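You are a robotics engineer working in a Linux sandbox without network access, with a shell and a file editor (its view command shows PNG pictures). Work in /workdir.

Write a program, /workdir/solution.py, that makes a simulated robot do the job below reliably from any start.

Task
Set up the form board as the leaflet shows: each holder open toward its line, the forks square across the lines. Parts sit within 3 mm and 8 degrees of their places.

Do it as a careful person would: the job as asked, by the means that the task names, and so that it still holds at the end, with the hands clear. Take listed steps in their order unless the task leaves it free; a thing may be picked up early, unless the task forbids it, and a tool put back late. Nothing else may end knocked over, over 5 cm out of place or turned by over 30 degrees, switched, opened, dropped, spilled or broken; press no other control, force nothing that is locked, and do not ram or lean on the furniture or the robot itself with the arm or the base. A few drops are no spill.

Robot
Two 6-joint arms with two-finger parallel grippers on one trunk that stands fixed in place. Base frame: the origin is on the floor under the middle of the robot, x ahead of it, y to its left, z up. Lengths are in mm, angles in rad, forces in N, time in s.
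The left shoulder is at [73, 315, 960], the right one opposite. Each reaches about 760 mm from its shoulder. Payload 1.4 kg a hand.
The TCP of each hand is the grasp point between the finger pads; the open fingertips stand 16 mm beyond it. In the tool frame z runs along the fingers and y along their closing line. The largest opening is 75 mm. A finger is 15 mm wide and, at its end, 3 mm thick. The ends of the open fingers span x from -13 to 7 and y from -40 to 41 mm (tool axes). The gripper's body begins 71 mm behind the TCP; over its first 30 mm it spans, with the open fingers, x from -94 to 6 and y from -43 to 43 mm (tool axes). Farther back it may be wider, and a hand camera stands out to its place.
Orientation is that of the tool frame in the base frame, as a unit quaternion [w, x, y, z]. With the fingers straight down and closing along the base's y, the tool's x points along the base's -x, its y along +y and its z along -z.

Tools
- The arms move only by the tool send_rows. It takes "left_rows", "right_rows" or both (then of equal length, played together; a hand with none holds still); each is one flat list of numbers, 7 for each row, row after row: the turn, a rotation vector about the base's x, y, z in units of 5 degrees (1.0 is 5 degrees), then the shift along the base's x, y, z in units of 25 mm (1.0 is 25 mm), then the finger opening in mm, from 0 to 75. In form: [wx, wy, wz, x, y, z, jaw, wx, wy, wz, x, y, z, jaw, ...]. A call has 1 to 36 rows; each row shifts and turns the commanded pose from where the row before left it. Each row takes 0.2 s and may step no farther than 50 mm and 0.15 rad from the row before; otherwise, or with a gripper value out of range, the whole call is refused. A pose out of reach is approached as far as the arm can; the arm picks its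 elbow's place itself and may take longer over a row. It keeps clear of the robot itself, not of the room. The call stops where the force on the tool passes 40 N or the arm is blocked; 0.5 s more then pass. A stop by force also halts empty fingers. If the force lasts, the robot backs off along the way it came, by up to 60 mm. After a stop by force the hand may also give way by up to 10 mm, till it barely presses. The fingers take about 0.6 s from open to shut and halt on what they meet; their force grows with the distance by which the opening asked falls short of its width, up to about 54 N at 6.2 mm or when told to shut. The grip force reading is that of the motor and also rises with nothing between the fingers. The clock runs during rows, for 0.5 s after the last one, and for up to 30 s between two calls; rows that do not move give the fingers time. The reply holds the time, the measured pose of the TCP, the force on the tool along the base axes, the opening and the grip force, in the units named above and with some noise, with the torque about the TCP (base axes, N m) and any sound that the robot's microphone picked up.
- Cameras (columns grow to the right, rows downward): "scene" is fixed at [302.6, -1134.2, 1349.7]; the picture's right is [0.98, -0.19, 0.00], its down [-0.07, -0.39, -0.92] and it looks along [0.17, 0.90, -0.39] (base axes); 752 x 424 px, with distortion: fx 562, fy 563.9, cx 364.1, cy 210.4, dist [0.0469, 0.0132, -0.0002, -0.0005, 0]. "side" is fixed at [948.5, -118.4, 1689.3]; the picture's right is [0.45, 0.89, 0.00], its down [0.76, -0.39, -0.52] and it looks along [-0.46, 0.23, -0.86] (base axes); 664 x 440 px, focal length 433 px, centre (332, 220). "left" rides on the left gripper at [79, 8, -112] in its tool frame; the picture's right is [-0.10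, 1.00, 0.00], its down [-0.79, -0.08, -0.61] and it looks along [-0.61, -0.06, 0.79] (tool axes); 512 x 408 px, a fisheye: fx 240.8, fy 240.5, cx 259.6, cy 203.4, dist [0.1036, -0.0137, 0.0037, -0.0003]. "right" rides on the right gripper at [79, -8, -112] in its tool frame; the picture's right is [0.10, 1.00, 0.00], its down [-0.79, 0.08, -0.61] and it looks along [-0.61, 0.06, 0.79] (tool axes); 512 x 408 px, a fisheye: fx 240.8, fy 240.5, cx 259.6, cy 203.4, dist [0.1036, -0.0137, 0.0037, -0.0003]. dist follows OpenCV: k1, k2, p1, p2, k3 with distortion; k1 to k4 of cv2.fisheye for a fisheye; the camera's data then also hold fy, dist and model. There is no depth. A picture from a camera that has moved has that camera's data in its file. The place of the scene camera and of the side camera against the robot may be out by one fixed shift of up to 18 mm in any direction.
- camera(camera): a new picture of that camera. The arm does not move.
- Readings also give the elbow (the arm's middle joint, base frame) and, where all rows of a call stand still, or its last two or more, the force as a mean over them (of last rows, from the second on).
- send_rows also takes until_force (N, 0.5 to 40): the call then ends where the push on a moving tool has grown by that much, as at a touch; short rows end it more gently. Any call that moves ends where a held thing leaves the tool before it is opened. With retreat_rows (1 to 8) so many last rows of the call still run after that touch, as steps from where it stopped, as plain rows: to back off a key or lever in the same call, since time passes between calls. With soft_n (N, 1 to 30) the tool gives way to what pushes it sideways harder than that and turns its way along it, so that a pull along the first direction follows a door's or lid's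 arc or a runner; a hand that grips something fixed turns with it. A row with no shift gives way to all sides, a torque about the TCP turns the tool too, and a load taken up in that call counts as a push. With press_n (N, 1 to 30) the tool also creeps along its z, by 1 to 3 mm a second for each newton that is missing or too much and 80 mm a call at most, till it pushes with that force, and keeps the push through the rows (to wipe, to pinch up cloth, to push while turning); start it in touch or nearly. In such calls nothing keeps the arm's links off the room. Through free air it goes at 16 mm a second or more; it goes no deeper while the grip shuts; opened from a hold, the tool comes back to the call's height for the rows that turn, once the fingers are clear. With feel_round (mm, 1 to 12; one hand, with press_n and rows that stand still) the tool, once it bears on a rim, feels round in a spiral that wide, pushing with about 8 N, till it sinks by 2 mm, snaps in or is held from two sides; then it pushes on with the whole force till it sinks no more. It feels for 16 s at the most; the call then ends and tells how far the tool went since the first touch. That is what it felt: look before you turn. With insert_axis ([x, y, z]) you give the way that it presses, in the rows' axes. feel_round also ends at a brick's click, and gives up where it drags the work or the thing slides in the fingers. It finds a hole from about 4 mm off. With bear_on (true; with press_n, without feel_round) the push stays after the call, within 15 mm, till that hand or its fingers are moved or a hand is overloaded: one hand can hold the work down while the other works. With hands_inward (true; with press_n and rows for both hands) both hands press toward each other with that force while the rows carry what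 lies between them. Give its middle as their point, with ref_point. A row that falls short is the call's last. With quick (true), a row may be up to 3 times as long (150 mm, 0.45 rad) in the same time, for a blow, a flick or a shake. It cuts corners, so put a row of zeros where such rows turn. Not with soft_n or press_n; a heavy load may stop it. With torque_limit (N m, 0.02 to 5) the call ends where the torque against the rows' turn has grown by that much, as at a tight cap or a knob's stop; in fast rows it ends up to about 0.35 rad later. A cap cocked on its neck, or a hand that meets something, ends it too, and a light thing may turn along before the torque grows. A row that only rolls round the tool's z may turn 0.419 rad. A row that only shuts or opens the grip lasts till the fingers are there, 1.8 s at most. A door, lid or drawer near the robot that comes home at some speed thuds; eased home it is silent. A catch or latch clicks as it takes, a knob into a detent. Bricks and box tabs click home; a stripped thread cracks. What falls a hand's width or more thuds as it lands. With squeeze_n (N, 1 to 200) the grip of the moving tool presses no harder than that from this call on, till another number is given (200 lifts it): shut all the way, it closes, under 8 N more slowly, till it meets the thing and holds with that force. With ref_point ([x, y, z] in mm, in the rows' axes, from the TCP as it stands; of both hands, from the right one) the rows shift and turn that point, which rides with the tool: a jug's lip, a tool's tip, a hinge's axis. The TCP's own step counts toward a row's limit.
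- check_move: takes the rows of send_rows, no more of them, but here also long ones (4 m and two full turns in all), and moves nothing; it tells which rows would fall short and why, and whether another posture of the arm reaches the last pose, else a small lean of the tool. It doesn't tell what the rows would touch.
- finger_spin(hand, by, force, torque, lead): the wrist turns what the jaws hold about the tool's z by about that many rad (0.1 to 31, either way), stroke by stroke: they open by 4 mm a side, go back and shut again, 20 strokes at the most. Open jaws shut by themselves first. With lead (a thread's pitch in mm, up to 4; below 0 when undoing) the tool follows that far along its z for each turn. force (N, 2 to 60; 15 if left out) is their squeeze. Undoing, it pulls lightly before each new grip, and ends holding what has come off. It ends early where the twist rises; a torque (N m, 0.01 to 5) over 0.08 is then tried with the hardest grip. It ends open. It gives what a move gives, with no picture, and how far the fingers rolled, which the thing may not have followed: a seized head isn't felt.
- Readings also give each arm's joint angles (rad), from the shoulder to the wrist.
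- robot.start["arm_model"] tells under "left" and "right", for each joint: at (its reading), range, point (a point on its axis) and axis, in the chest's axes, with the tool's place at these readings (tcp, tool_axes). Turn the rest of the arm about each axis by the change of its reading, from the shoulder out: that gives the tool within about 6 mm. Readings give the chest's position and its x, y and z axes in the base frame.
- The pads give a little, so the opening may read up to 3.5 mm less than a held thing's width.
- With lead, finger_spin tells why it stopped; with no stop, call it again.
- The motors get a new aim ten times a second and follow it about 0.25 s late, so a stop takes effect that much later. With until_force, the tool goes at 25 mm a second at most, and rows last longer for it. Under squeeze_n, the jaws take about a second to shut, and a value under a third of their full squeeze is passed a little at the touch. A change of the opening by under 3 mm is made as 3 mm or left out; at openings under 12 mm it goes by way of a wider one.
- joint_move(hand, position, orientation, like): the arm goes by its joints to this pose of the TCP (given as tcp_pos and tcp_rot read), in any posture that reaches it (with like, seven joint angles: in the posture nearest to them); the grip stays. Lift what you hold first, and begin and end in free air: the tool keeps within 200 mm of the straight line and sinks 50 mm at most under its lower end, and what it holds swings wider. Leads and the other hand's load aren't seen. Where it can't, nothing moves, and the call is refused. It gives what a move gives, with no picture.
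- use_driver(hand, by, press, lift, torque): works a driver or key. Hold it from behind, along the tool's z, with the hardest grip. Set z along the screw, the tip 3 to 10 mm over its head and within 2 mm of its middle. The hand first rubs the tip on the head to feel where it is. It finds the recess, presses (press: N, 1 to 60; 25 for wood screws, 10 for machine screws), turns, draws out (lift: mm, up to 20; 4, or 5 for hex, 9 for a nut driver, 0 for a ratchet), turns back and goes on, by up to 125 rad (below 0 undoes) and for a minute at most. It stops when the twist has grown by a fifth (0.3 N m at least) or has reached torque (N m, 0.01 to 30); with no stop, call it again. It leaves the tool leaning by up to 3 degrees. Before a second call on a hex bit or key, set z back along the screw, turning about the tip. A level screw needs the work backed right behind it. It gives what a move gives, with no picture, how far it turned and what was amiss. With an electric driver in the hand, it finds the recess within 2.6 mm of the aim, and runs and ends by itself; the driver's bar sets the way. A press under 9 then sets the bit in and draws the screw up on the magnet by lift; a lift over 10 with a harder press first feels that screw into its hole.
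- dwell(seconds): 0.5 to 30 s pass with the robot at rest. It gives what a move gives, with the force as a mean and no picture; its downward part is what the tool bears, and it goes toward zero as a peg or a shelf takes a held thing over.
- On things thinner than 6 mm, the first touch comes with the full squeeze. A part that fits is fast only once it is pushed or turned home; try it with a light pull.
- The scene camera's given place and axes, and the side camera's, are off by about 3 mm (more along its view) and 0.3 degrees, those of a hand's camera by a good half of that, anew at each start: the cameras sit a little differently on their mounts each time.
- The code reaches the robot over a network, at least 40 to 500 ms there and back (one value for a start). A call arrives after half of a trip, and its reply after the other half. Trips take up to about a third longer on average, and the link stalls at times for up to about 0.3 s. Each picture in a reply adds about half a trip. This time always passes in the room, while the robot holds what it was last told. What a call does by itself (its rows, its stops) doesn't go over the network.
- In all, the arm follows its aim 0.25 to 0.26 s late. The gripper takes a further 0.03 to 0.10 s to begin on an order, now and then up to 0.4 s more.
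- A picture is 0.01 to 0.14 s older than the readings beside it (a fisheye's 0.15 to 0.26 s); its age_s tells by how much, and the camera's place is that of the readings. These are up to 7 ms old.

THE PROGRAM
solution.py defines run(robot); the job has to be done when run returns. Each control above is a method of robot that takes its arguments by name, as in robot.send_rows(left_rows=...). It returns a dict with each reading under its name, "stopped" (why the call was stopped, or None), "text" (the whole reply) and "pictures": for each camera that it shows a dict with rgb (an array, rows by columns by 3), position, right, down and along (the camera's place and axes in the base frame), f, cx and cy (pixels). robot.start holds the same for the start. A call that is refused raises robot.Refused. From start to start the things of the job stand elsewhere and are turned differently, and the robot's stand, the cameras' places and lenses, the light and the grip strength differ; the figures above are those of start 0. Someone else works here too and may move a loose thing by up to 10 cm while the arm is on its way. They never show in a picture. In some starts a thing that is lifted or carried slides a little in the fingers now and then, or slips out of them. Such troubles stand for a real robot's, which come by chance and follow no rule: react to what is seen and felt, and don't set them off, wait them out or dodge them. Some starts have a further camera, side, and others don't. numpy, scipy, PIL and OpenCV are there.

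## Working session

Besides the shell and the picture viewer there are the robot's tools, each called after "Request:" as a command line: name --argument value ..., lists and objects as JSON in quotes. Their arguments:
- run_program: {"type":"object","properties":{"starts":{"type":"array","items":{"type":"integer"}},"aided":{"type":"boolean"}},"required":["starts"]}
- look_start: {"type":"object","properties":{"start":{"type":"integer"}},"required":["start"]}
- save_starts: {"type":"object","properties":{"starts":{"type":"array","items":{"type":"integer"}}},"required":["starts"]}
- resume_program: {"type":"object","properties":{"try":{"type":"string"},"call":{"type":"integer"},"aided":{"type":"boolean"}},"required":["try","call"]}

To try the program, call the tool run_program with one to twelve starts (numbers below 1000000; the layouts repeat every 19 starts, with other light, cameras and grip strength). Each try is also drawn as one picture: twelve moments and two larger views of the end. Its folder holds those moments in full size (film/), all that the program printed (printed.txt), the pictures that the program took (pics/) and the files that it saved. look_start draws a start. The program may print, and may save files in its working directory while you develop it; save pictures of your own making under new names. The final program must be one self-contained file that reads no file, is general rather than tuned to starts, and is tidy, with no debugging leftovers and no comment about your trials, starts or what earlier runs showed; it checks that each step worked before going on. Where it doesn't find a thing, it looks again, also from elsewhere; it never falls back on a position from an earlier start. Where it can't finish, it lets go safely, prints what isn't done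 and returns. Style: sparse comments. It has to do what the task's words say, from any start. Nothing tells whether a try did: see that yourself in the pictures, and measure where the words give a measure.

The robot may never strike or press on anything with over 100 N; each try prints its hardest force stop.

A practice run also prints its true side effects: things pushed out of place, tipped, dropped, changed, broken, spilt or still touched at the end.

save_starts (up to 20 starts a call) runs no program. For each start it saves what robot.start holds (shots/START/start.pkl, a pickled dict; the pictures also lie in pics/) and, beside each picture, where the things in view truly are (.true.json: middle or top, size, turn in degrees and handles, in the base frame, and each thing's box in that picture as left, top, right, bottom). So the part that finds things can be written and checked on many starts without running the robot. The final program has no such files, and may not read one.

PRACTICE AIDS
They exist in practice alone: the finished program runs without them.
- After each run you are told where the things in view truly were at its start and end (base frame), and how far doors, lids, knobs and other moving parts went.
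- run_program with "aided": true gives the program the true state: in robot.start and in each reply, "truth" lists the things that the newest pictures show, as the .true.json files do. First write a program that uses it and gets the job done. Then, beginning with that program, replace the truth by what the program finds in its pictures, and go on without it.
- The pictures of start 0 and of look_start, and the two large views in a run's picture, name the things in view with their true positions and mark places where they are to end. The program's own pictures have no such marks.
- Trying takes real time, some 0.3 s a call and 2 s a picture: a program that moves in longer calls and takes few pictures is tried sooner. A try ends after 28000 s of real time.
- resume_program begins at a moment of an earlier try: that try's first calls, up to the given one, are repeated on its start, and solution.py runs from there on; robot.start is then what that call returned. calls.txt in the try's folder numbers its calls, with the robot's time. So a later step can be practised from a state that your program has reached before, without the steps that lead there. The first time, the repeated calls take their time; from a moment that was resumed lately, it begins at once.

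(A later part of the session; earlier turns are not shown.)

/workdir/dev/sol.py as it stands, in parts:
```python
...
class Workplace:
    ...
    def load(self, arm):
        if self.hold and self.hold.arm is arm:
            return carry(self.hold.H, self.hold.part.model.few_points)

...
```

```bash
cd /workdir && cat src/80_handling.py src/90_job.py; sed -n 1,60p src/25_parts.py
```

```text
# ---------------------------------------------------------------- picking and placing

class Dropped(Exception):
    pass


def straightened(model, H, grasp):
    """A part's pose in the hand once the fingers have shut on it."""
    H = model.nearest(H, inv(grasp))
    H = moved_about(H, model.centre, np.r_[rotvec(align(H[:3, :3] @ grasp[:3, 1], (0, 1, 0))), 0, 0, 0])
    return shift((0, -carry(H, grasp[:3, 3])[1], 0)) @ H


def play_in_hand(view, centre, fresh):
    """Covariance of a held part's pose in the tool frame: just after the grip, or since the last look."""
    sight, y = unit((centre - view.mount[:3, 3]) * (1, 0, 1)), np.array([0, 1.0, 0])
    if fresh:
        ways = [np.r_[0.1 * y, 0, 0, 0], np.r_[0, 0, 0, 1.1 * sight], np.r_[0, 0, 0, 2.5 * np.cross(sight, y)]]
    else:
        ways = [0.1 * np.r_[y, np.cross(y, centre - PAD_MIDDLE)], np.r_[0, 0, 0, 3 * view.tool[2, :3] * (1, 0, 1)]]
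    return np.transpose(ways) @ ways + np.diag(np.array([0.015, 0.01, 0.015, 0.4, 0.6, 0.4]) ** 2)


class Handler(Planner):
    def above(self, arm, tool, way, jaw):
        """The lowest posture on the way up from a tool pose that is in free air."""
        q = arm.solve(shift(way * np.arange(25, 116, 10.0)[:, None]) @ tool)
        q = q[np.logical_and.accumulate(joint_room(q) > 0.015)]
        if not len(q):
            return arm.solve(tool)
        return q[np.minimum(self.room(arm, q, self.ground(), jaw, self.load(arm), self.parked(arm.partner)), 14).argmax()]

    def rise(self, arm, way):
        q = self.above(arm, arm.tool, way, arm.width)
        if np.isfinite(q).all():
            arm.glide(arm.links(q)[0])

    def opening_at(self, arm, tool, width, ground, picking):
        """The opening to use at a tool pose, or None if there is no room there or on the way down to it."""
        cost, opening = self.strain(arm, tool[None], np.array([width]), ground, picking, True)
        way = shift(way_up(tool) * np.arange(10, 61, 10.0)[:, None]) @ tool
        if np.isfinite(cost[0]) and ground.room(carry(way, np.vstack([finger_points(opening[0]), BODY_POINTS]))).min() > 0:
            return opening[0]
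        self.failed_poses.append((arm, tool))

    def check_hold(self):
        if self.hold.arm.width < 4:
            raise Dropped

    def look_at_hold(self, fresh=False, resting=False):
        """Measures how the part lies in the fingers; resting, its pin stands on the board."""
        self.check_hold()
        arm, part, H = self.hold[:3]
        model, view = part.model, self.picture(arm)
        self.read_views([view])
        tool, centre = view.tool, carry(H, model.centre)
        patch = Patch(view, carry(tool, centre), model.reach + 20, part.colour, self.things())
        root = np.linalg.inv(np.linalg.cholesky(play_in_hand(view, centre, fresh)))

        def change(poses):
            return np.concatenate([rotvec(poses[..., :3, :3] @ H[:3, :3].T), carry(poses, model.centre) - centre], -1) @ root.T

        def score(poses, coarse=0):
            return match([patch], tool @ poses, coarse) - 0.03 * np.log1p(norm(change(poses)) ** 2 / 2)

        def pulls(T):
            gone = change(inv(tool) @ T)
            rows = np.c_[root @ np.kron(np.eye(2), tool[:3, :3].T), -gone] / max(norm(gone) / 3, 1)
            tip = carry(T, -PIN_LENGTH * UP)
            return np.vstack([rows, resting * np.r_[np.cross(tip - carry(T, model.centre), UP), UP, -0.7 - tip[2]]])

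        slides = self.random.normal(size=(400, 6)) * (0, 0.3, 0, 3, 0, 4) * self.random.uniform(0, 2, (400, 1))
        flips = H @ model.lookalikes
        flips = flips[np.abs(flips[:, 1, :3] @ H[1, :3]) > 0.9] if model.symmetry else flips
        seeds = np.concatenate([flips, moved_about(H, carry(inv(H), PAD_MIDDLE), slides)])
        spread = np.array([0.01, 0.08, 0.01, 1.5, 0.5, 1.5])
        found, _ = climb(score, seeds, model.centre, spread, self.random, (40, 20, 10, 5, 3, 2), 2)
        T, _ = polish([patch], tool @ found[0], np.diag(np.repeat([0.1, 5.0], 3) ** 2), pulls)
        self.hold = self.hold._replace(H=inv(tool) @ T, width=arm.width)
        self.log_hold(view, patch, H, fresh, resting)  #dev
        view.evidence.cover(view, model, T)
        if view.sure:
            self.review(view)

    def fetch(self, step):
        """Grips the part and lifts it; nothing is held afterwards if the step has to be planned anew."""
        arm, part, model, planned = step.arm, step.part, step.part.model, step.part.T
        if not self.go(arm, self.above(arm, step.pick, way_up(step.pick), step.opening), step.opening):
            return self.failed_poses.append((arm, step.pick))
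        self.look(arm)
        if part not in self.parts:
            return
        self.refit(part, search=part.fit.lead < 0.12)
        self.log_part('before pick', part)  #dev
        if np.any(np.greater(model.apart(part.T, planned), (10, 0.3))):
            return
        tool = model.nearest(part.T, planned) @ inv(planned) @ step.pick
        held = inv(tool) @ part.T
        opening = self.opening_at(arm, tool, span(model, inv(held)), self.ground(part), True)
        if opening is None:
            return
        way = way_up(tool)
        arm.glide(shift(way * max(way @ (arm.tool - tool)[:3, 3] - 10, 10)) @ tool, tool, jaw=opening, speed=70)
        arm.settle(tool, PAD_MIDDLE, 1.2, 2)
        H = straightened(model, inv(arm.tool) @ part.T, step.grasp)
        self.log('at grasp', untwist(inv(tool) @ arm.tool) * np.repeat([57.3, 1], 3), 'opening %.0f' % opening)  #dev
        arm.grip(0)
        grasps = grasps_of(model)
        width = grasps.widths[norm((grasps.tools - step.grasp).reshape(-1, 16)).argmin()]
        self.log('gripped', arm.width, 'of', width)  #dev
        if not width - 5 < arm.width < width + (7 if model is POST else 2.5):
            part.failures += 1
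            self.failed_poses.append((arm, tool))
            return self.release(arm, part, opening)
        self.hold, self.trail, part.T = Hold(arm, part, H, arm.width), [part.centre], None
        self.look_at_hold(fresh=True)
        self.rise(arm, UP)
        self.check_hold()

    def release(self, arm, part, opening):
        """Opens the fingers, takes them off the part and looks at it."""
        arm.grip(opening)
        if arm.width < opening - 4:
            arm.grip(opening + 4)
        self.hold, part.since = None, next(self.numbers)
        self.rise(arm, way_up(arm.tool))
        self.look(arm)
        if part in self.parts:
            self.refit(part)
            self.log_part('released', part)  #dev

    def tool_for(self, target):
        """The nearest tool pose that has the held part at the target."""
        arm, part, H = self.hold[:3]
        return part.model.nearest(target, arm.tool @ H) @ inv(H)

    def height(self):
        return (self.hold.arm.tool @ self.hold.H)[2, 3]

    def insert(self, target):
        """Lowers the pins into their holes, and tries again where they meet the rim."""
        arm = self.hold.arm
        for aside in (0, 0, 2.5, -2.5, 5, -5):
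            tool = self.tool_for(target)
            tool = shift(aside * unit((tool[:3, :3] @ arm.given_mount[:3, 2]) * (1, 1, 0))) @ tool
            over = shift(UP * (PIN_LENGTH + 3.5)) @ tool
            arm.glide(shift(UP * max(self.height() - PIN_LENGTH - 12, 2)) @ over, over, speed=60)
            arm.settle(over, carry(self.hold.H, -PIN_LENGTH * UP))
            self.log('over', carry(arm.tool @ self.hold.H, -PIN_LENGTH * UP) - target[:3, 3])  #dev
            arm.glide(shift(UP * 6) @ tool, speed=25, free=False)
            self.check_hold()
            self.log('first', carry(arm.tool @ self.hold.H, np.zeros(3)) - target[:3, 3], arm.force)  #dev
            if self.height() < 9.5:
                for deep in (3, 7, 12):
                    arm.glide(shift(-UP * deep) @ self.tool_for(target), speed=25, free=False)
                    self.log('home', carry(arm.tool @ self.hold.H, np.zeros(3)) - target[:3, 3], arm.force)  #dev
                    if self.height() < 1.5:
                        break
                if self.height() < 6:
                    return True
            self.look_at_hold(resting=self.height() > 10.5)
            arm.glide(shift(UP * (PIN_LENGTH + 6 - self.height())) @ arm.tool, speed=40, free=False)
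            if np.any(np.greater(untwist(inv(tool) @ self.tool_for(target))[:3] ** 2, 0.25 ** 2)):
                break
        return False

    def set_down(self, target):
        """Puts the held part at the target; it is still held afterwards if that did not work."""
        arm, part, H = self.hold[:3]
        model = part.model
        cost, tools, _ = self.options(arm, model, target, inv(H)[None], self.ground(), False)
        if not np.isfinite(cost[0]):
            return
        self.trail.append(target[:3, 3])
        if not self.go(arm, self.above(arm, tools[0], UP, arm.width), 0):
            return self.failed_poses.append((arm, tools[0]))
        self.look_at_hold()
        tool = self.tool_for(target)
        opening = self.opening_at(arm, tool, span(model, inv(self.hold.H)), self.ground(), False)
        if opening is None or not self.is_free(model, target, self.ground(), 1.5):
            return
        if hole_of(model, target) is None:
            arm.glide(shift(UP * 15) @ tool, shift(UP * 5) @ tool, speed=60)
            arm.glide(shift(-UP * 2.5) @ tool, speed=25, free=False)
        elif not self.insert(target):
            self.failed_poses.append((arm, tool))
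            return self.rise(arm, UP)
        self.check_hold()
        part.T = target
        self.release(arm, part, opening)

    def anywhere(self):
        """A pose in which the held part just touches free ground, however it is turned."""
        arm, part, H = self.hold[:3]
        T = arm.links(self.postures(arm, 600))[0] @ H
        P = carry(T, part.model.few_points)
        T = shift(-UP * (P[..., 2] - self.station.top(P)).min(1)[:, None]) @ T
        T = T[(np.abs(T[:, :3, 3] - (-10, 0, 0)) < (130, 470, 60)).all(1)]
        cost = self.strain(arm, T @ inv(H), np.full(len(T), span(part.model, inv(H))), self.ground(), False)[0]
        free = (T[k] for k in np.argsort(cost) if np.isfinite(cost[k]) and self.is_free(part.model, T[k], self.ground(), 15))
        return next(free, None)

    def deliver(self, target, goal):
        """Gets the held part out of the hand: at the target, else on its way to the goal, else anywhere."""
        for attempt in range(8):
            if attempt:
                step = self.plan([self.hold.part], goal, self.hold) if attempt < 5 and goal is not None else None
                target = step.target if step else self.anywhere()
                self.log('replanned', None if target is None else target[:3, 3], step and step.cost)  #dev
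            if target is not None:
                self.set_down(target)
            if not self.hold:
                return
        raise Unfinished(f"no place was found for the {self.hold.part.model.kind} in the hand")


# ---------------------------------------------------------------- the job

def sits(part, colour, place):
    return part.colour == colour and part.T is not None and np.all(np.less(part.model.apart(part.T, place), (2.4, rad(5.5))))


class Job(Handler):
    def open_places(self):
        return [(colour, T) for colour, T in PLACES if not any(sits(p, colour, T) for p in self.parts)]

    def loose(self, colour=None):
        return [p for p in self.parts if colour in (None, p.colour) and not any(sits(p, *place) for place in PLACES)]

    def clearing(self, spots, keep):
        """A step that takes a loose part away from the spots."""
        def gap(T):
            return norm((T[:3, 3] - spots)[:, :2]).min()

        for part in sorted((p for p in self.loose() if p not in keep and gap(p.T) < 110), key=lambda p: gap(p.T))[:3]:
            ground = self.ground(part)
            picks = self.picks(part, ground)
            steps = [step._replace(cost=step.cost + extra + moves) for T, extra, moves in self.waysides(part, ground, 60)
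                     if gap(T) > 120 for step in [self.best_step(part, picks, T, ground)] if np.isfinite(step.cost)]
            if steps:
                return min(steps, key=lambda s: s.cost)

    def advance(self, colour, goal):
        """Makes one move towards filling a place; False if none is found."""
        if not self.loose(colour):
            self.search(colour)
            return self.missing(colour) < STOCK[colour] - sum(c == colour for c, _ in self.open_places()) or bool(self.loose(colour))
        parts = self.loose(colour)
        step = self.plan(parts, goal)
        if step is None:
            blocked = not any(self.is_free(p.model, goal, self.ground(p), 1.5) for p in parts)
            step = self.clearing(np.array([goal[:3, 3]] + ([] if blocked else [p.centre for p in parts])), [] if blocked else parts)
            goal = None
        self.log_step(colour, goal, step)  #dev
        if step is None:
            return False
        self.fetch(step)
        if self.hold:
            self.deliver(step.target, goal)
        return True

    def recover(self):
        """Gets back into free air after a stop or a drop."""
        if self.hold and self.hold.arm.width < 4:
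            trail = np.linspace(self.trail[0], self.trail[-1], 12)
            self.forget(self.hold.part, trail, next(self.numbers))
            self.hold = None
        for arm in self.arms:
            if np.abs(arm.q - self.parked(arm)).max() > 0.1:
                self.rise(arm, UP)
                if not self.hold:
                    self.look(arm)
        if self.hold:
            self.deliver(None, None)

    def fill(self, colour, goal):
        troubled, idle = False, 0
        for _ in range(14):
            try:
                if troubled:
                    self.recover()
                    troubled = False
                if idle >= 2 or any(sits(p, colour, goal) for p in self.parts):
                    break
                if not self.advance(colour, goal):
                    idle += 1
                    self.failed_poses = []
                    self.inspect(self.loose(colour))
            except (Stopped, Dropped) as trouble:
                self.log('TROUBLE', repr(trouble))  #dev
                troubled = True
        self.failed_poses = []

    def inspect(self, parts):
        """Looks at parts afresh, from more than one side."""
        if parts:
            since = next(self.numbers)
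            self.survey(np.array([p.centre + (0, 0, p.model.reach) for p in parts]), 1.1, 0.25, 5)
            for part in parts:
                views = self.views_since(since)
                if part in self.parts and views and self.best_views(views, part.centre, self.things(part)):
                    part.since = since
                    self.refit(part, search=part in self.loose())

    def work(self):
        self.find_board()
        self.survey(self.bench_points(), 1.1, 6)
        self.take_stock()
        self.log_stock()  #dev
        for colour in STOCK:
            if self.missing(colour) > 0:
                self.search(colour)
        for _ in range(3):
            for colour, goal in sorted(self.open_places(), key=lambda p: (list(STOCK).index(p[0]), -p[1][0, 3])):
                self.fill(colour, goal)
            self.inspect([p for p in self.parts if BOARD.distance(p.centre * (1, 1, 0)) <= 0])
            self.log_stock()  #dev
            if not self.open_places():
                break

    def finish(self):
        for arm in sorted(self.arms, key=lambda a: -np.abs(a.q - self.parked(a)).max()):
            self.park(arm)


def run(robot):
    job = Job(robot)
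    try:
        job.work()
    except Unfinished as reason:
        print("Stopped early:", reason)
    job.finish()
    for colour, T in job.open_places():
        print(f"Not done: the {colour} {MODELS[colour].kind} at ({T[0, 3]:.0f}, {T[1, 3]:.0f}) on the board")


# ---------------------------------------------------------------- the parts (origin on the board's top, z up)

def sphere_points(n):
    z = 1 - (np.arange(n) + 0.5) * 2 / n
    a = np.arange(n) * PI * (3 - 5 ** 0.5)
    return np.c_[np.sqrt(1 - z * z) * np.cos(a), np.sqrt(1 - z * z) * np.sin(a), z]


SIGHTS = sphere_points(240)
Outline = collections.namedtuple("Outline", "points along rim")
Templates = collections.namedtuple("Templates", "spots areas tags points along weights")
TAGS = ("body", "steel", "bore")


class Model:
    def __init__(self, kind, solids, centre, symmetry, detail, boost=1.0, pins=((0, 0),), step=2.0):
        """detail is the weight of the metal and the bore in a match, boost makes up for a part that shows poorly."""
        self.kind, self.solids, self.symmetry, self.detail, self.boost = kind, solids, symmetry, detail, boost
        self.centre = np.array([0, 0, centre], float)
        self.pins = np.array([(x, y, 0.0) for x, y in pins])
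        corners = np.vstack([s.vertices for s in solids])
        self.middle = (corners.min(0) + corners.max(0)) / 2
        self.radius = norm(corners - self.middle).max()
        self.reach = norm(corners - self.centre).max()
        self.hull = corners[ConvexHull(corners).vertices]
        found = []
        for s in solids:
            others = [o for o in solids if o is not s]
            for a, b, n1, n2 in s.edges:
                n = int(np.ceil(norm(b - a) / step))
                for P in a + np.outer((np.arange(n) + 0.5) / n, b - a):
                    sharp = n1 @ n2 < 0.75
                    probes = P + 0.3 * np.array([n1 - 0.5 * n2, n2 - 0.5 * n1])
                    seam = others and distance(others, probes).min() < 0 < distance(others, P[None] + 0.3 * (n1 + n2))
                    buried = others and distance(others, P[None] + 0.3 * (n1 + n2)) < 0
                    if not seam and not buried:
                        found.append((*P, *unit(b - a), *n1, *n2, sharp, norm(b - a) / n))
        self.edge_table = np.array(found)

    def points(self):
        return surface_points(self.solids, 3.0)

    def few_points(self):
        return surface_points(self.solids, 0.22 * self.radius + 1)

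    def templates(self):
        """For each line of sight, points spread over what is seen of the part and along its edges."""
        def spread(count, among):
            return np.linspace(0, among, count, endpoint=False).astype(int)

        grid = np.moveaxis(np.mgrid[-1:1:61j, -1:1:61j], 0, -1).reshape(-1, 2) * self.radius
        cell, rows = (self.radius / 30) ** 2, []
        grid = grid[norm(grid) < self.radius]
        grid = grid[np.argsort(np.rint(grid[:, 0] / 4) * 1e3 + grid[:, 1], kind="stable")]
        tag_of = np.array([TAGS.index(s.tag) for s in self.solids])
```

Request:
run_program --starts '[40,59,78,97,38,57,76]' --aided true

```text
start 40: the program ran to its end; ended at 762 s after 271 calls; force stops 0; side effects: fm post is still touched; picture: runs/012_start40/film.png
truly, at the start (base frame, mm): clip nest middle [353.0, 472.0, 762.0], turned 175.0 degrees; clip nest middle [555.0, 444.0, 762.0], turned 14.0 degrees; guide post middle [506.0, 273.0, 760.0], turned -172.0 degrees; guide post middle [476.0, 443.0, 777.0], turned -26.0 degrees; guide post middle [600.0, 274.0, 760.0], turned -90.0 degrees; guide post middle [280.0, 149.0, 776.0], turned 86.0 degrees; routing fork middle [485.0, 362.0, 783.0], turned -90.0 degrees; routing fork middle [485.0, 308.0, 783.0], turned -90.0 degrees; routing fork middle [535.0, 362.0, 783.0], turned -90.0 degrees; routing fork middle [535.0, 308.0, 783.0], turned -96.0 degrees; routing fork middle [585.0, 362.0, 783.0], turned -90.0 degrees; connector holder middle [446.0, -455.0, 762.0], turned 104.0 degrees; connector holder middle [279.0, -246.0, 758.0], turned 58.0 degrees; connector holder middle [630.0, -314.0, 758.0], turned -96.0 degrees; connector holder middle [287.0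, -359.0, 762.0], turned 123.0 degrees
truly, at the end (base frame, mm): clip nest middle [353.0, 472.0, 762.0], turned 175.0 degrees; clip nest middle [555.0, 444.0, 762.0], turned 14.0 degrees; guide post middle [506.0, 273.0, 760.0], turned -172.0 degrees; guide post middle [476.0, 443.0, 777.0], turned -26.0 degrees; guide post middle [600.0, 274.0, 760.0], turned -90.0 degrees; guide post middle [443.0, -18.0, 809.0], turned 110.0 degrees; routing fork middle [485.0, 362.0, 783.0], turned -90.0 degrees; routing fork middle [485.0, 308.0, 783.0], turned -90.0 degrees; routing fork middle [535.0, 362.0, 783.0], turned -90.0 degrees; routing fork middle [535.0, 308.0, 783.0], turned -96.0 degrees; routing fork middle [585.0, 362.0, 783.0], turned -90.0 degrees; connector holder middle [446.0, -455.0, 762.0], turned 104.0 degrees; connector holder middle [279.0, -246.0, 758.0], turned 58.0 degrees; connector holder middle [630.0, -314.0, 758.0], turned -96.0 degrees; connector holder middle [287.0, -359.0, 762.0], turned 123.0 degrees; form board leaflet middle [798.0, 92.0, 873.0], turned -86.0 degrees

start 59: the program ran to its end; ended at 116 s after 43 calls; force stops 0; side effects: fm nest is still touched; picture: runs/012_start59/film.png
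truly, at the start (base frame, mm): clip nest middle [353.0, 472.0, 762.0], turned 175.0 degrees; clip nest middle [556.0, 443.0, 762.0], turned 14.0 degrees; guide post middle [506.0, 273.0, 760.0], turned -172.0 degrees; guide post middle [476.0, 443.0, 777.0], turned -26.0 degrees; guide post middle [600.0, 273.0, 760.0], turned -90.0 degrees; guide post middle [280.0, 149.0, 776.0], turned 86.0 degrees; routing fork middle [485.0, 362.0, 783.0], turned -90.0 degrees; routing fork middle [485.0, 308.0, 783.0], turned -90.0 degrees; routing fork middle [535.0, 362.0, 783.0], turned -90.0 degrees; routing fork middle [535.0, 308.0, 783.0], turned -96.0 degrees; routing fork middle [585.0, 362.0, 783.0], turned -90.0 degrees; connector holder middle [446.0, -455.0, 762.0], turned 104.0 degrees; connector holder middle [279.0, -246.0, 758.0], turned 58.0 degrees; connector holder middle [630.0, -314.0, 758.0], turned -96.0 degrees; connector holder middle [287.0, -360.0, 762.0], turned 123.0 degrees
truly, at the end (base frame, mm): clip nest middle [352.0, 473.0, 785.0], turned 175.0 degrees; clip nest middle [556.0, 443.0, 762.0], turned 14.0 degrees; guide post middle [506.0, 273.0, 760.0], turned -172.0 degrees; guide post middle [476.0, 443.0, 777.0], turned -26.0 degrees; guide post middle [600.0, 273.0, 760.0], turned -90.0 degrees; guide post middle [280.0, 149.0, 776.0], turned 86.0 degrees; routing fork middle [485.0, 362.0, 783.0], turned -90.0 degrees; routing fork middle [485.0, 308.0, 783.0], turned -90.0 degrees; routing fork middle [535.0, 362.0, 783.0], turned -90.0 degrees; routing fork middle [535.0, 308.0, 783.0], turned -96.0 degrees; routing fork middle [585.0, 362.0, 783.0], turned -90.0 degrees; connector holder middle [446.0, -455.0, 762.0], turned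 104.0 degrees; connector holder middle [279.0, -246.0, 758.0], turned 58.0 degrees; connector holder middle [630.0, -314.0, 758.0], turned -96.0 degrees; connector holder middle [287.0, -360.0, 762.0], turned 123.0 degrees
b, int(np.abs(b - a).max() / 0.025) + 2) for a, b in zip(stops[:-1], stops[1:])])
                                     ~~~^^^^^^^^^^^^^^^^^^^^^^^^^^^^^
ValueError: cannot convert float NaN to integer

start 78: the program ran to its end; ended at 761 s after 271 calls; force stops 0; side effects: fm fork is still touched; picture: runs/012_start78/film.png
truly, at the start (base frame, mm): clip nest middle [353.0, 472.0, 762.0], turned 175.0 degrees; clip nest middle [556.0, 443.0, 762.0], turned 14.0 degrees; guide post middle [506.0, 273.0, 760.0], turned -172.0 degrees; guide post middle [476.0, 443.0, 777.0], turned -26.0 degrees; guide post middle [600.0, 273.0, 760.0], turned -90.0 degrees; guide post middle [280.0, 149.0, 776.0], turned 86.0 degrees; routing fork middle [485.0, 362.0, 783.0], turned -90.0 degrees; routing fork middle [485.0, 308.0, 783.0], turned -90.0 degrees; routing fork middle [535.0, 362.0, 783.0], turned -90.0 degrees; routing fork middle [535.0, 308.0, 783.0], turned -96.0 degrees; routing fork middle [585.0, 362.0, 783.0], turned -90.0 degrees; connector holder middle [446.0, -455.0, 762.0], turned 104.0 degrees; connector holder middle [279.0, -246.0, 758.0], turned 58.0 degrees; connector holder middle [630.0, -314.0, 758.0], turned -96.0 degrees; connector holder middle [287.0, -360.0, 762.0], turned 123.0 degrees
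truly, at the end (base frame, mm): clip nest middle [353.0, 472.0, 762.0], turned 175.0 degrees; clip nest middle [556.0, 443.0, 762.0], turned 14.0 degrees; guide post middle [506.0, 273.0, 760.0], turned -172.0 degrees; guide post middle [476.0, 443.0, 777.0], turned -26.0 degrees; guide post middle [600.0, 273.0, 760.0], turned -90.0 degrees; guide post middle [280.0, 149.0, 776.0], turned 86.0 degrees; routing fork middle [485.0, 362.0, 783.0], turned -90.0 degrees; routing fork middle [463.0, -87.0, 810.0], turned -91.0 degrees; routing fork middle [535.0, 362.0, 783.0], turned -90.0 degrees; routing fork middle [535.0, 308.0, 783.0], turned -96.0 degrees; routing fork middle [585.0, 362.0, 783.0], turned -90.0 degrees; connector holder middle [446.0, -455.0, 762.0], turned 104.0 degrees; connector holder middle [279.0, -246.0, 758.0], turned 58.0 degrees; connector holder middle [630.0, -314.0, 758.0], turned -96.0 degrees; connector holder middle [287.0, -360.0, 762.0], turned 123.0 degrees; form board leaflet middle [798.0, 92.0, 873.0], turned -86.0 degrees

start 97: the program ran to its end; ended at 818 s after 274 calls; force stops 0; side effects: fm green is still touched; picture: runs/012_start97/film.png
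truly, at the start (base frame, mm): clip nest middle [353.0, 472.0, 762.0], turned 175.0 degrees; clip nest middle [556.0, 443.0, 762.0], turned 14.0 degrees; guide post middle [506.0, 273.0, 760.0], turned -172.0 degrees; guide post middle [476.0, 443.0, 777.0], turned -26.0 degrees; guide post middle [600.0, 273.0, 760.0], turned -90.0 degrees; guide post middle [280.0, 149.0, 776.0], turned 86.0 degrees; routing fork middle [485.0, 362.0, 783.0], turned -90.0 degrees; routing fork middle [485.0, 308.0, 783.0], turned -90.0 degrees; routing fork middle [535.0, 362.0, 783.0], turned -90.0 degrees; routing fork middle [535.0, 308.0, 783.0], turned -96.0 degrees; routing fork middle [585.0, 362.0, 783.0], turned -90.0 degrees; connector holder middle [446.0, -455.0, 762.0], turned 104.0 degrees; connector holder middle [279.0, -246.0, 758.0], turned 58.0 degrees; connector holder middle [630.0, -314.0, 758.0], turned -96.0 degrees; connector holder middle [287.0, -360.0, 762.0], turned 123.0 degrees
truly, at the end (base frame, mm): clip nest middle [353.0, 472.0, 762.0], turned 175.0 degrees; clip nest middle [556.0, 443.0, 762.0], turned 14.0 degrees; guide post middle [506.0, 273.0, 760.0], turned -172.0 degrees; guide post middle [476.0, 443.0, 777.0], turned -26.0 degrees; guide post middle [600.0, 273.0, 760.0], turned -90.0 degrees; guide post middle [280.0, 149.0, 776.0], turned 86.0 degrees; routing fork middle [485.0, 362.0, 783.0], turned -90.0 degrees; routing fork middle [485.0, 308.0, 783.0], turned -90.0 degrees; routing fork middle [535.0, 362.0, 783.0], turned -90.0 degrees; routing fork middle [535.0, 308.0, 783.0], turned -96.0 degrees; routing fork middle [585.0, 362.0, 783.0], turned -90.0 degrees; connector holder middle [446.0, -455.0, 762.0], turned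 104.0 degrees; connector holder middle [279.0, -246.0, 758.0], turned 58.0 degrees; connector holder middle [630.0, -314.0, 758.0], turned -96.0 degrees; connector holder middle [552.0, -199.0, 795.0], turned -45.0 degrees; form board leaflet middle [798.0, 92.0, 873.0], turned -86.0 degrees

start 38: the program ran to its end; ended at 842 s after 273 calls; force stops 0; side effects: fm post is still touched; picture: runs/012_start38/film.png
truly, at the start (base frame, mm): clip nest middle [317.0, 233.0, 762.0], turned 98.0 degrees; clip nest middle [558.0, 355.0, 762.0], turned 20.0 degrees; guide post middle [361.0, 567.0, 776.0], turned 36.0 degrees; guide post middle [328.0, 132.0, 776.0], turned -19.0 degrees; guide post middle [677.0, 540.0, 776.0], turned 107.0 degrees; guide post middle [332.0, 428.0, 776.0], turned 52.0 degrees; routing fork middle [535.0, 462.0, 783.0], turned -90.0 degrees; routing fork middle [535.0, 408.0, 783.0], turned -90.0 degrees; routing fork middle [585.0, 462.0, 783.0], turned -90.0 degrees; routing fork middle [585.0, 408.0, 783.0], turned -90.0 degrees; routing fork middle [635.0, 462.0, 783.0], turned -90.0 degrees; connector holder middle [489.0, -338.0, 762.0], turned -26.0 degrees; connector holder middle [584.0, -333.0, 762.0], turned 29.0 degrees; connector holder middle [662.0, -291.0, 762.0], turned 150.0 degrees; connector holder middle [316.0, -229.0, 758.0], turned -95.0 degrees
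truly, at the end (base frame, mm): clip nest middle [317.0, 233.0, 762.0], turned 98.0 degrees; clip nest middle [558.0, 355.0, 762.0], turned 20.0 degrees; guide post middle [361.0, 567.0, 776.0], turned 36.0 degrees; guide post middle [328.0, 132.0, 776.0], turned -19.0 degrees; guide post middle [677.0, 540.0, 776.0], turned 107.0 degrees; guide post middle [533.0, 195.0, 810.0], turned -118.0 degrees; routing fork middle [535.0, 462.0, 783.0], turned -90.0 degrees; routing fork middle [535.0, 408.0, 783.0], turned -90.0 degrees; routing fork middle [585.0, 462.0, 783.0], turned -90.0 degrees; routing fork middle [585.0, 408.0, 783.0], turned -90.0 degrees; routing fork middle [635.0, 462.0, 783.0], turned -90.0 degrees; connector holder middle [489.0, -338.0, 762.0], turned -26.0 degrees; connector holder middle [584.0, -333.0, 762.0], turned 29.0 degrees; connector holder middle [662.0, -291.0, 762.0], turned 150.0 degrees; connector holder middle [316.0, -229.0, 758.0], turned -95.0 degrees; form board leaflet middle [820.0, 31.0, 873.0], turned -84.0 degrees

start 57: the program ran to its end; ended at 834 s after 271 calls; force stops 0; side effects: fm nest is still touched; picture: runs/012_start57/film.png
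truly, at the start (base frame, mm): clip nest middle [317.0, 233.0, 762.0], turned 98.0 degrees; clip nest middle [558.0, 355.0, 762.0], turned 20.0 degrees; guide post middle [362.0, 567.0, 776.0], turned 36.0 degrees; guide post middle [328.0, 132.0, 776.0], turned -19.0 degrees; guide post middle [677.0, 539.0, 776.0], turned 107.0 degrees; guide post middle [332.0, 428.0, 776.0], turned 52.0 degrees; routing fork middle [535.0, 462.0, 783.0], turned -90.0 degrees; routing fork middle [535.0, 408.0, 783.0], turned -90.0 degrees; routing fork middle [585.0, 462.0, 783.0], turned -90.0 degrees; routing fork middle [585.0, 408.0, 783.0], turned -90.0 degrees; routing fork middle [635.0, 462.0, 783.0], turned -90.0 degrees; connector holder middle [488.0, -338.0, 762.0], turned -26.0 degrees; connector holder middle [583.0, -333.0, 762.0], turned 29.0 degrees; connector holder middle [662.0, -292.0, 762.0], turned 150.0 degrees; connector holder middle [316.0, -229.0, 758.0], turned -95.0 degrees
truly, at the end (base frame, mm): clip nest middle [510.0, 122.0, 793.0], turned 99.0 degrees; clip nest middle [558.0, 355.0, 762.0], turned 20.0 degrees; guide post middle [362.0, 567.0, 776.0], turned 36.0 degrees; guide post middle [328.0, 132.0, 776.0], turned -19.0 degrees; guide post middle [677.0, 539.0, 776.0], turned 107.0 degrees; guide post middle [332.0, 428.0, 776.0], turned 52.0 degrees; routing fork middle [535.0, 462.0, 783.0], turned -90.0 degrees; routing fork middle [535.0, 408.0, 783.0], turned -90.0 degrees; routing fork middle [585.0, 462.0, 783.0], turned -90.0 degrees; routing fork middle [585.0, 408.0, 783.0], turned -90.0 degrees; routing fork middle [635.0, 462.0, 783.0], turned -90.0 degrees; connector holder middle [488.0, -338.0, 762.0], turned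 -26.0 degrees; connector holder middle [583.0, -333.0, 762.0], turned 29.0 degrees; connector holder middle [662.0, -292.0, 762.0], turned 150.0 degrees; connector holder middle [316.0, -229.0, 758.0], turned -95.0 degrees; form board leaflet middle [820.0, 31.0, 873.0], turned -84.0 degrees

start 76: the program ran to its end; ended at 760 s after 271 calls; force stops 0; side effects: fm fork is still touched; picture: runs/012_start76/film.png
truly, at the start (base frame, mm): clip nest middle [317.0, 233.0, 762.0], turned 98.0 degrees; clip nest middle [558.0, 355.0, 762.0], turned 20.0 degrees; guide post middle [362.0, 567.0, 776.0], turned 36.0 degrees; guide post middle [328.0, 132.0, 776.0], turned -19.0 degrees; guide post middle [677.0, 539.0, 776.0], turned 107.0 degrees; guide post middle [332.0, 428.0, 776.0], turned 52.0 degrees; routing fork middle [535.0, 462.0, 783.0], turned -90.0 degrees; routing fork middle [535.0, 408.0, 783.0], turned -90.0 degrees; routing fork middle [585.0, 462.0, 783.0], turned -90.0 degrees; routing fork middle [585.0, 408.0, 783.0], turned -90.0 degrees; routing fork middle [635.0, 462.0, 783.0], turned -90.0 degrees; connector holder middle [488.0, -338.0, 762.0], turned -26.0 degrees; connector holder middle [583.0, -333.0, 762.0], turned 29.0 degrees; connector holder middle [662.0, -292.0, 762.0], turned 150.0 degrees; connector holder middle [316.0, -229.0, 758.0], turned -95.0 degrees
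truly, at the end (base frame, mm): clip nest middle [317.0, 233.0, 762.0], turned 98.0 degrees; clip nest middle [558.0, 355.0, 762.0], turned 20.0 degrees; guide post middle [362.0, 567.0, 776.0], turned 36.0 degrees; guide post middle [328.0, 132.0, 776.0], turned -19.0 degrees; guide post middle [677.0, 539.0, 776.0], turned 107.0 degrees; guide post middle [332.0, 428.0, 776.0], turned 52.0 degrees; routing fork middle [509.0, 240.0, 806.0], turned -89.0 degrees; routing fork middle [535.0, 408.0, 783.0], turned -90.0 degrees; routing fork middle [585.0, 462.0, 783.0], turned -90.0 degrees; routing fork middle [585.0, 408.0, 783.0], turned -90.0 degrees; routing fork middle [635.0, 462.0, 783.0], turned -90.0 degrees; connector holder middle [488.0, -338.0, 762.0], turned -26.0 degrees; connector holder middle [583.0, -333.0, 762.0], turned 29.0 degrees; connector holder middle [662.0, -292.0, 762.0], turned 150.0 degrees; connector holder middle [316.0, -229.0, 758.0], turned -95.0 degrees; form board leaflet middle [820.0, 31.0, 873.0], turned -84.0 degrees
```

```bash
cd /workdir && cat > dev/t4.py <<'E'
import pickle,sys,numpy as np,glob
np.set_printoptions(precision=1,suppress=True,linewidth=200)
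for f in sorted(glob.glob(f'/workdir/runs/{sys.argv[1]}_*/tries.pkl')):
    R=np.array(pickle.load(open(f,'rb')));print(f)
    for v in range(5):
        s=''
        for o in (0,2,4):
            r=R[(R[:,0]==v)&(R[:,1]==o)]
            s+=' | o%d '%o+' '.join('%5.1f'%z for z in r[:,8])
        print(' v',v,s)
    r=R[R[:,1]==0];print(' over err mean',r[:,2:5].mean(0),'sd',r[:,2:5].std(0))
    r=R[R[:,8]<4];print(' seated mean',r[:,6:9].mean(0),'sd',r[:,6:9].std(0))
E
python3 dev/t4.py 012; tail -20 runs/012_start59/log.txt
```

```text
/workdir/runs/012_start38/tries.pkl
 v 0  | o0  -1.8  -1.8  -1.6  -2.3 | o2  -1.6  -1.9  -1.9  -1.6 | o4  -2.0  -1.2  12.5  -1.3
 v 1  | o0  -1.1  -1.5  -1.7  -1.7 | o2  -2.1  -1.6  -1.5  10.8 | o4  11.2  12.5  -1.6  12.9
 v 2  | o0  -1.6  -1.7  12.7  -2.1 | o2  -1.6  -1.3  -1.7  -1.5 | o4  11.5  12.9  12.6  13.2
 v 3  | o0  -1.1  -0.4  -1.0  -2.1 | o2  -1.1  -1.7  -2.1  -1.4 | o4  -1.4  13.5  13.4  13.3
 v 4  | o0  -1.7  -0.7  -1.3  -2.0 | o2  -0.7  -1.9  12.1  -1.4 | o4  -2.3  14.0  -0.4  -0.2
 over err mean [0.2 0.2 4. ] sd [1.1 1.6 1.1]
 seated mean [ 0.3  0.1 -1.5] sd [0.5 0.7 0.5]
/workdir/runs/012_start40/tries.pkl
 v 0  | o0   0.1   0.3  -0.3  -0.3 | o2  -0.5  14.2  13.3  -0.4 | o4  13.9  14.0  13.1  12.9
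 v 1  | o0   0.6  -0.1  -1.1  -1.1 | o2  -0.2  -0.3  -0.1  -0.6 | o4  -0.2  13.5  14.0  13.4
 v 2  | o0  -0.3   0.3  -0.2  -0.3 | o2  -0.7  -0.3  -0.6  -0.1 | o4  -0.4  -0.9   0.6  13.2
 v 3  | o0  -0.5   0.5  -0.5  -0.4 | o2  -1.0  -0.4  -0.5  -0.4 | o4  14.1  -0.7  -0.1  -1.7
 v 4  | o0  -0.1   0.0  -1.1  -0.9 | o2  -0.6  -0.6  -1.3  -0.3 | o4  -0.8  -0.8  -0.7  12.3
 over err mean [-0.3  0.9  3.4] sd [1.9 0.9 1.1]
 seated mean [ 1.4 -0.2 -0.4] sd [0.7 0.7 0.5]
/workdir/runs/012_start57/tries.pkl
 v 0  | o0  -0.3   0.9  13.1  -0.5 | o2  13.5  -0.4  12.8  -1.1 | o4  -0.2  13.3  12.9  12.9
 v 1  | o0  -0.8  -0.9  -0.7  -0.4 | o2  13.5  13.5  13.0  -0.9 | o4  -0.4  -0.4  -0.1  13.8
 v 2  | o0  -0.7  -0.9  -0.5  -0.6 | o2  -0.7  -0.4  -0.2  -1.1 | o4  13.0  13.8  -1.1  -0.7
 v 3  | o0  -1.1  -1.0   0.3  -0.3 | o2   0.2  -0.3  -0.5  -0.6 | o4  13.2  -0.3  -0.1  -0.9
 v 4  | o0  -0.4  -0.2  -0.2  -0.5 | o2  -0.6   0.1   0.0   1.1 | o4  13.6  13.2  -0.4   1.6
 over err mean [-0.4 -0.5  3.8] sd [1.  1.2 1.4]
 seated mean [ 1.1  0.4 -0.4] sd [0.5 0.5 0.6]
/workdir/runs/012_start76/tries.pkl
 v 0  | o0   0.8   1.7   2.2   1.0 | o2   2.3  16.0   1.8   1.2 | o4   1.5  15.4  15.8   1.7
 v 1  | o0   0.4   0.8   1.0   1.7 | o2   1.5   1.7   1.9   2.0 | o4   1.2  15.7  15.8  15.4
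 v 2  | o0   0.1   1.6   1.4   1.8 | o2   1.3   1.8   1.2   1.0 | o4  16.2  15.7  15.0   2.1
 v 3  | o0   1.4   1.5   0.9   0.6 | o2   2.0   1.3   1.5   1.5 | o4  15.7   1.7  15.7  15.4
 v 4  | o0   0.4   0.8   0.9   1.3 | o2   1.5   1.1  15.6  15.6 | o4   1.5   1.0   1.5   1.6
 over err mean [0.2 0.2 4. ] sd [1.  1.6 1. ]
 seated mean [-0.3  0.3  1.4] sd [0.5 0.8 0.5]
/workdir/runs/012_start78/tries.pkl
 v 0  | o0  -0.7  -1.4  13.0  -0.9 | o2  -0.6  -0.9  -0.4  13.1 | o4  13.2  -1.2  13.1  -0.8
 v 1  | o0  -1.9  -0.2   0.2  -0.5 | o2  -0.7  13.2  13.2  -0.8 | o4  -1.1  -1.0   0.1  13.7
 v 2  | o0  -1.5   0.3  -1.0  -0.6 | o2  -0.8  -0.1  13.2  -1.0 | o4  13.4  -0.7  12.8   0.4
 v 3  | o0  -1.3  13.7  -0.1   0.1 | o2  -0.4   0.4  -0.4  13.4 | o4  -0.1  -0.8  13.6  13.9
 v 4  | o0  -1.3   0.8  13.3   0.3 | o2  -0.9  -0.2  -0.8  13.5 | o4  -0.5  -0.5  13.9  14.0
 over err mean [-0.1  0.7  2.9] sd [1.  1.2 1.2]
 seated mean [ 0.5  0.5 -0.6] sd [0.6 0.7 0.6]
/workdir/runs/012_start97/tries.pkl
 v 0  | o0  -0.3  -1.9  -1.1  -2.8 | o2  12.8  -2.4  -1.9  -2.4 | o4  -0.9   9.6  11.7  11.3
 v 1  | o0  -0.5  -2.1  -2.9  -2.9 | o2  12.4  -1.5  -2.4  11.7 | o4  -1.5  11.4  11.2  -2.5
 v 2  | o0  -0.3  -1.9  -2.3  -3.1 | o2  -1.1  -2.9  -1.7  -2.5 | o4  -0.7  11.2  -3.3  -2.4
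 v 3  | o0  -0.6  -2.8  -2.3  -2.3 | o2  -1.4  -2.5  -2.5  -2.6 | o4  -0.7  11.8  12.1  11.5
 v 4  | o0  -0.1  -2.2  -2.5  -2.5 | o2   3.5  -2.6  -2.1  -3.2 | o4  -0.1  -2.0  -2.0  12.1
 over err mean [-1.2  1.8  2.8] sd [1.1 1.8 1.2]
 seated mean [-1.1  0.7 -1.8] sd [0.5 0.8 1.2]
[36] === white [-107  472    9] tilt 0 left cost 0.5 tool tilt 22 grasp at [ 0.  0. 17.] dir [ 0.4  0.  -0.9] y [0. 1. 0.] DIRECT [ -90. -148.    0.] t 81 cpu 28
[38] before pick white [-107.3  472.6    9. ] tilt 0 yaw 8.8 [0.96 0.69 0.42 0.25] err [-0.3  0.6  0.9] tilt 0/0 dyaw 0.0 
[40] at grasp [0.06 0.01 0.02 0.33 0.65 0.41] opening 46
[41] gripped 22.6 of 24
[42] hold fresh w 22.6 change [  0.2 -11.5  -0.1  -0.3  -0.3  -0.6] [0.4  0.03 0.95] reg 0.3 err [ 0.5 -0.7  0.8] tilt 11/0 dyaw 0.0
Traceback (most recent call last):
  File "solution.py", line 2335, in run
    w.go(arm,w.above(arm,tools[0],UP,arm.width),0);rng=np.random.default_rng(n);R=[]
    ~~~~^^^^^^^^^^^^^^^^^^^^^^^^^^^^^^^^^^^^^^^^^^
  File "solution.py", line 1379, in go
    stops = self.route(arm, goal, jaw)
  File "solution.py", line 1374, in route
    return next((stops + [goal] for stops in options if spare(stops) >= 0), None)
  File "solution.py", line 1374, in <genexpr>
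    return next((stops + [goal] for stops in options if spare(stops) >= 0), None)
                                                        ~~~~~^^^^^^^
  File "solution.py", line 1362, in spare
    q = np.vstack([np.linspace(a, b, int(np.abs(b - a).max() / 0.025) + 2) for a, b in zip(stops[:-1], stops[1:])])
                                     ~~~^^^^^^^^^^^^^^^^^^^^^^^^^^^^^
ValueError: cannot convert float NaN to integer
```

```bash
cd /workdir && cat dev/harness.py; cat build.py; cat dev/lg.sh
```

```text
# ---- development harness
import pickle as _pk, time as _time, sys as _sys
np.set_printoptions(precision=2, suppress=True, linewidth=190)
class Recorder:
    def __init__(s, robot):
        s.robot=robot; s.start=robot.start; s.Refused=robot.Refused; s.f=open('calls.pkl','wb'); s.put('start',{},robot.start); s.n=0; s.truth=None; s.clock=0
    def put(s,name,kw,r):
        r=dict(r)
        if 'pictures' in r:
            r['pictures']={k:dict(p,rgb=cv2.imencode('.png',p['rgb'])[1]) for k,p in r['pictures'].items()}
        _pk.dump((name,kw,r),s.f); s.f.flush()
    def __getattr__(s,name):
        def call(**kw):
            r=getattr(s.robot,name)(**kw); s.put(name,kw,r); s.n+=1; s.last=r; s.truth=r.get('truth'); s.clock=r.get('clock',s.clock); return r
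        return call
def load_calls(d):
    out=[];f=open(d+'/calls.pkl','rb')
    while True:
        try: n,kw,r=_pk.load(f)
        except (EOFError,_pk.UnpicklingError): return out
        for p in r.get('pictures',{}).values(): p['rgb']=cv2.imdecode(p['rgb'],1)
        out.append((n,kw,r))
class Replay:
    class Refused(Exception): pass
    class End(BaseException): pass
    def __init__(s,d): s.calls=load_calls(d); s.start=s.calls[0][2]; s.n=0; s.truth=None; s.clock=0
    def __getattr__(s,name):
        def call(**kw):
            s.n+=1
            if s.n>=len(s.calls) or s.calls[s.n][0]!=name: raise s.End(f'{s.n} {name}')
            s.last=s.calls[s.n][2]; s.truth=s.last.get('truth'); s.clock=s.last.get('clock',s.clock); return s.last
        return call
def true_board(start):
    f=min(tuple(t['centre']) for t in start['truth'] if t['name']=='routing fork');return np.array([f[0]-25,f[1]-308,760.])
def aimed(arm,p,tilt=0,roll=0,side=0):
    r=arm.root(arm.x)[:3,3];a=np.arctan2(p[1]-r[1],p[0]-r[0])
    return pose(rot([0,0,a])@rot([0,-rad(tilt),0])@rot([rad(side),0,0])@rot([0,0,rad(roll)])@FINGERS_DOWN,p)
def true_parts(tr):
    B=true_board({'truth':tr}) if not isinstance(tr,tuple) else tr[1]
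    if isinstance(tr,tuple): tr=tr[0]
    out=[]
    for t in tr:
        m={'clip':NEST,'guid':POST,'conn':HOLDER,'rout':FORK}.get(t['name'][:4])
        if m is not None: out.append((m,np.array(t['centre'])-B,t))
    return out
def compare(parts,TP,quiet=False):
    out=[]
    for p in parts:
        c=carry(p.T,p.model.middle);m,ct,t=min((x for x in TP if x[0] is p.model),key=lambda x:norm(x[1]-c))
        tilt=np.degrees(angle(p.T[:3,2],UP));yaw=np.degrees(np.arctan2(p.T[1,0],p.T[0,0]))
        dy={HOLDER:(yaw-t['yaw'])%360-180,FORK:(yaw-t['yaw'])%180-90}.get(m,0)
        bad=norm(c-ct)>3 or abs(tilt-t['tilt'])>5 or (abs(dy)>5 and t['tilt']<60)
        out.append((norm(c-ct),tilt-t['tilt'],bad))
        if bad or not quiet: print('%-6s'%p.colour,ct.astype(int),'err',(c-ct).round(1),'tilt %.0f/%d dyaw %.0f'%(tilt,t['tilt'],dy),np.array(p.fit[2:]),'BAD' if bad else '')
    return np.array(out)
def iter_calls(d):
    f=open(d+'/calls.pkl','rb');n,kw,r=_pk.load(f)
    for p in r.get('pictures',{}).values(): p['rgb']=cv2.imdecode(p['rgb'],1)
    yield n,kw,r
def dump_scene(w,f='scene.pkl'):
    _pk.dump(dict(arms=[(a.x,a.root_guess) for a in w.arms],leaflet=w.leaflet,parts=[(p.colour,tuple(p.fit)) for p in w.parts]),open(f,'wb'))
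def overlay(v,items,centre,half=45,s=4,pts=None):
    uv=v.project(np.asarray(centre,float));x,y=np.clip(np.rint(uv).astype(int),-100,600)
    im=np.pad(v.rgb,((300,300),(300,300),(0,0)))[y+300-half:y+300+half,x+300-half:x+300+half]
    im=cv2.resize(np.clip(255*(im/255)**.75,0,255).astype(np.uint8),None,fx=s,fy=s,interpolation=cv2.INTER_CUBIC)
    def put(P,c):
        for p in (v.project(P)-(x-half,y-half)+.5)*s-.5: cv2.circle(im,(int(round(p[0]*4)),int(round(p[1]*4))),2,c,-1,cv2.LINE_AA,2)
    for m,T in items: put(carry(T,m.outline(carry(inv(T),v.T[:3,3])).points),(0,255,255))
    if pts is not None: put(pts,(255,0,255))
    return im[::-1,::-1]
_LOG=[None]
def _log(s,*a):
    if _LOG[0] is not None: print('[%d]'%getattr(s.robot,'n',0),*[x.round(2) if isinstance(x,np.ndarray) else x for x in a],file=_LOG[0],flush=True)
def _truth_err(s,m,T):
    tr=getattr(s.robot,'truth',None)
    if not tr: return ''
    c=carry(T,m.middle);L=[x for x in true_parts((tr,true_board(s.robot.start))) if x[0] is m and norm(x[1]-c)<40]
    if not L: return 'no truth'
    _,ct,t=min(L,key=lambda x:norm(x[1]-c));yaw=np.degrees(np.arctan2(T[1,0],T[0,0]))
    return 'err %s tilt %.0f/%.0f dyaw %.1f'%((c-ct).round(1),np.degrees(angle(T[:3,2],UP)),t['tilt'],{HOLDER:(yaw-t['yaw'])%360-180,FORK:(yaw-t['yaw'])%180-90}.get(m,0))
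def _crop(s,v,m,T,tag):
    if _LOG[0] is None: return
    import os;os.makedirs('crops',exist_ok=True)
    cv2.imwrite('crops/%04d_%s.jpg'%(s.robot.n,tag),overlay(v,[(m,T)],carry(T,m.middle),64,2)[...,::-1])
def _log_part(s,tag,p):
    s.log(tag,p.colour,p.centre.round(1),'tilt %.0f yaw %.1f'%(np.degrees(angle(p.T[:3,2],UP)),np.degrees(np.arctan2(p.T[1,0],p.T[0,0]))),np.array(p.fit[2:]),_truth_err(s,p.model,p.T),'SITS' if any(sits(p,*x) for x in PLACES) else '')
    _crop(s,s.views[-1],p.model,p.T,tag[:3])
def _log_hold(s,v,patch,H,fresh,resting):
    h=s.hold;m=h.part.model;T=v.tool@h.H
    d=np.r_[np.degrees(rotvec(h.H[:3,:3]@H[:3,:3].T)),carry(h.H,m.centre)-carry(H,m.centre)]
    s.log('hold','fresh' if fresh else 'REST' if resting else 'later','w',h.width,'change',d.round(1),np.ravel(patch.measure(T[None])),'reg' if v.placed else 'noreg','%.1f'%norm((v.tool-h.arm.tool)[:3,3]),_truth_err(s,m,T))
    _crop(s,v,m,T,'hold')
def _log_step(s,colour,goal,st):
    if st is None: return s.log('=== NO STEP',colour,[(p.centre.astype(int).tolist(),len(s.picks(p,s.ground(p)))) for p in s.loose(colour)])
    s.log('===',st.part.colour,st.part.centre.astype(int),'tilt %.0f'%np.degrees(angle(st.part.T[:3,2],UP)),st.arm.name,'cost %.1f'%st.cost,'tool tilt %.0f'%np.degrees(np.arccos(-st.pick[2,2])),'grasp at',carry(st.grasp,PAD_MIDDLE).round(),'dir',st.grasp[:3,2].round(1),'y',st.grasp[:3,1].round(),'DIRECT' if st.target is goal else 'CLEAR' if goal is None else 'RELAY',st.target[:3,3].round(),'t %.0f cpu %.0f'%(getattr(s.robot,'clock',0),_time.process_time()))
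def _log_stock(s):
    s.log('stock',len(s.parts),{c:s.missing(c) for c in STOCK if s.missing(c)},'open',len(s.open_places()),'leaflet',None if s.leaflet is None else s.leaflet[:2,3].round(),'views',len(s.views))
    for p in s.parts: s.log('   ',p.colour,p.centre.round(1),'tilt %.0f yaw %.1f'%(np.degrees(angle(p.T[:3,2],UP)),np.degrees(np.arctan2(p.T[1,0],p.T[0,0]))),np.array(p.fit[2:]))
Workplace.log,Workplace.log_part,Workplace.log_hold,Workplace.log_step,Workplace.log_stock=_log,_log_part,_log_hold,_log_step,_log_stock
_run=run
def run(robot):
    import traceback
    _LOG[0]=open('log.txt','w');robot=Recorder(robot)
    try: _run(robot)
    except Exception: traceback.print_exc(file=_LOG[0]);print(traceback.format_exc()[-300:])
    print('calls',robot.n,'clock',robot.clock,'cpu %.0f'%_time.process_time());_LOG[0].flush()
import glob,sys
src=''.join(open(f).read() for f in sorted(glob.glob('/workdir/src/*.py')))
dev=open('/workdir/dev/harness.py').read()
open('/workdir/dev/sol.py','w').write(src+dev)
if sys.argv[1:]==['final']:
    open('/workdir/solution.py','w').write(''.join(l for l in src.splitlines(True) if not l.rstrip().endswith('#dev')))
elif len(sys.argv)>1:
    open('/workdir/solution.py','w').write(src+dev+''.join('\n'+open(f).read() for f in sys.argv[1:] if f!='dev'))
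#!/bin/bash
# lg.sh RUN FROM TO [grep-v pattern]
awk -F'[][]' -v a=$2 -v b=$3 '$2>=a && $2<=b || $2==""' /workdir/runs/$1/log.txt | grep -v -E "${4:-ZZZ}" | sed -E 's/ +/ /g; s/\[ /[/g; s/ \]/]/g' | cut -c1-190
```

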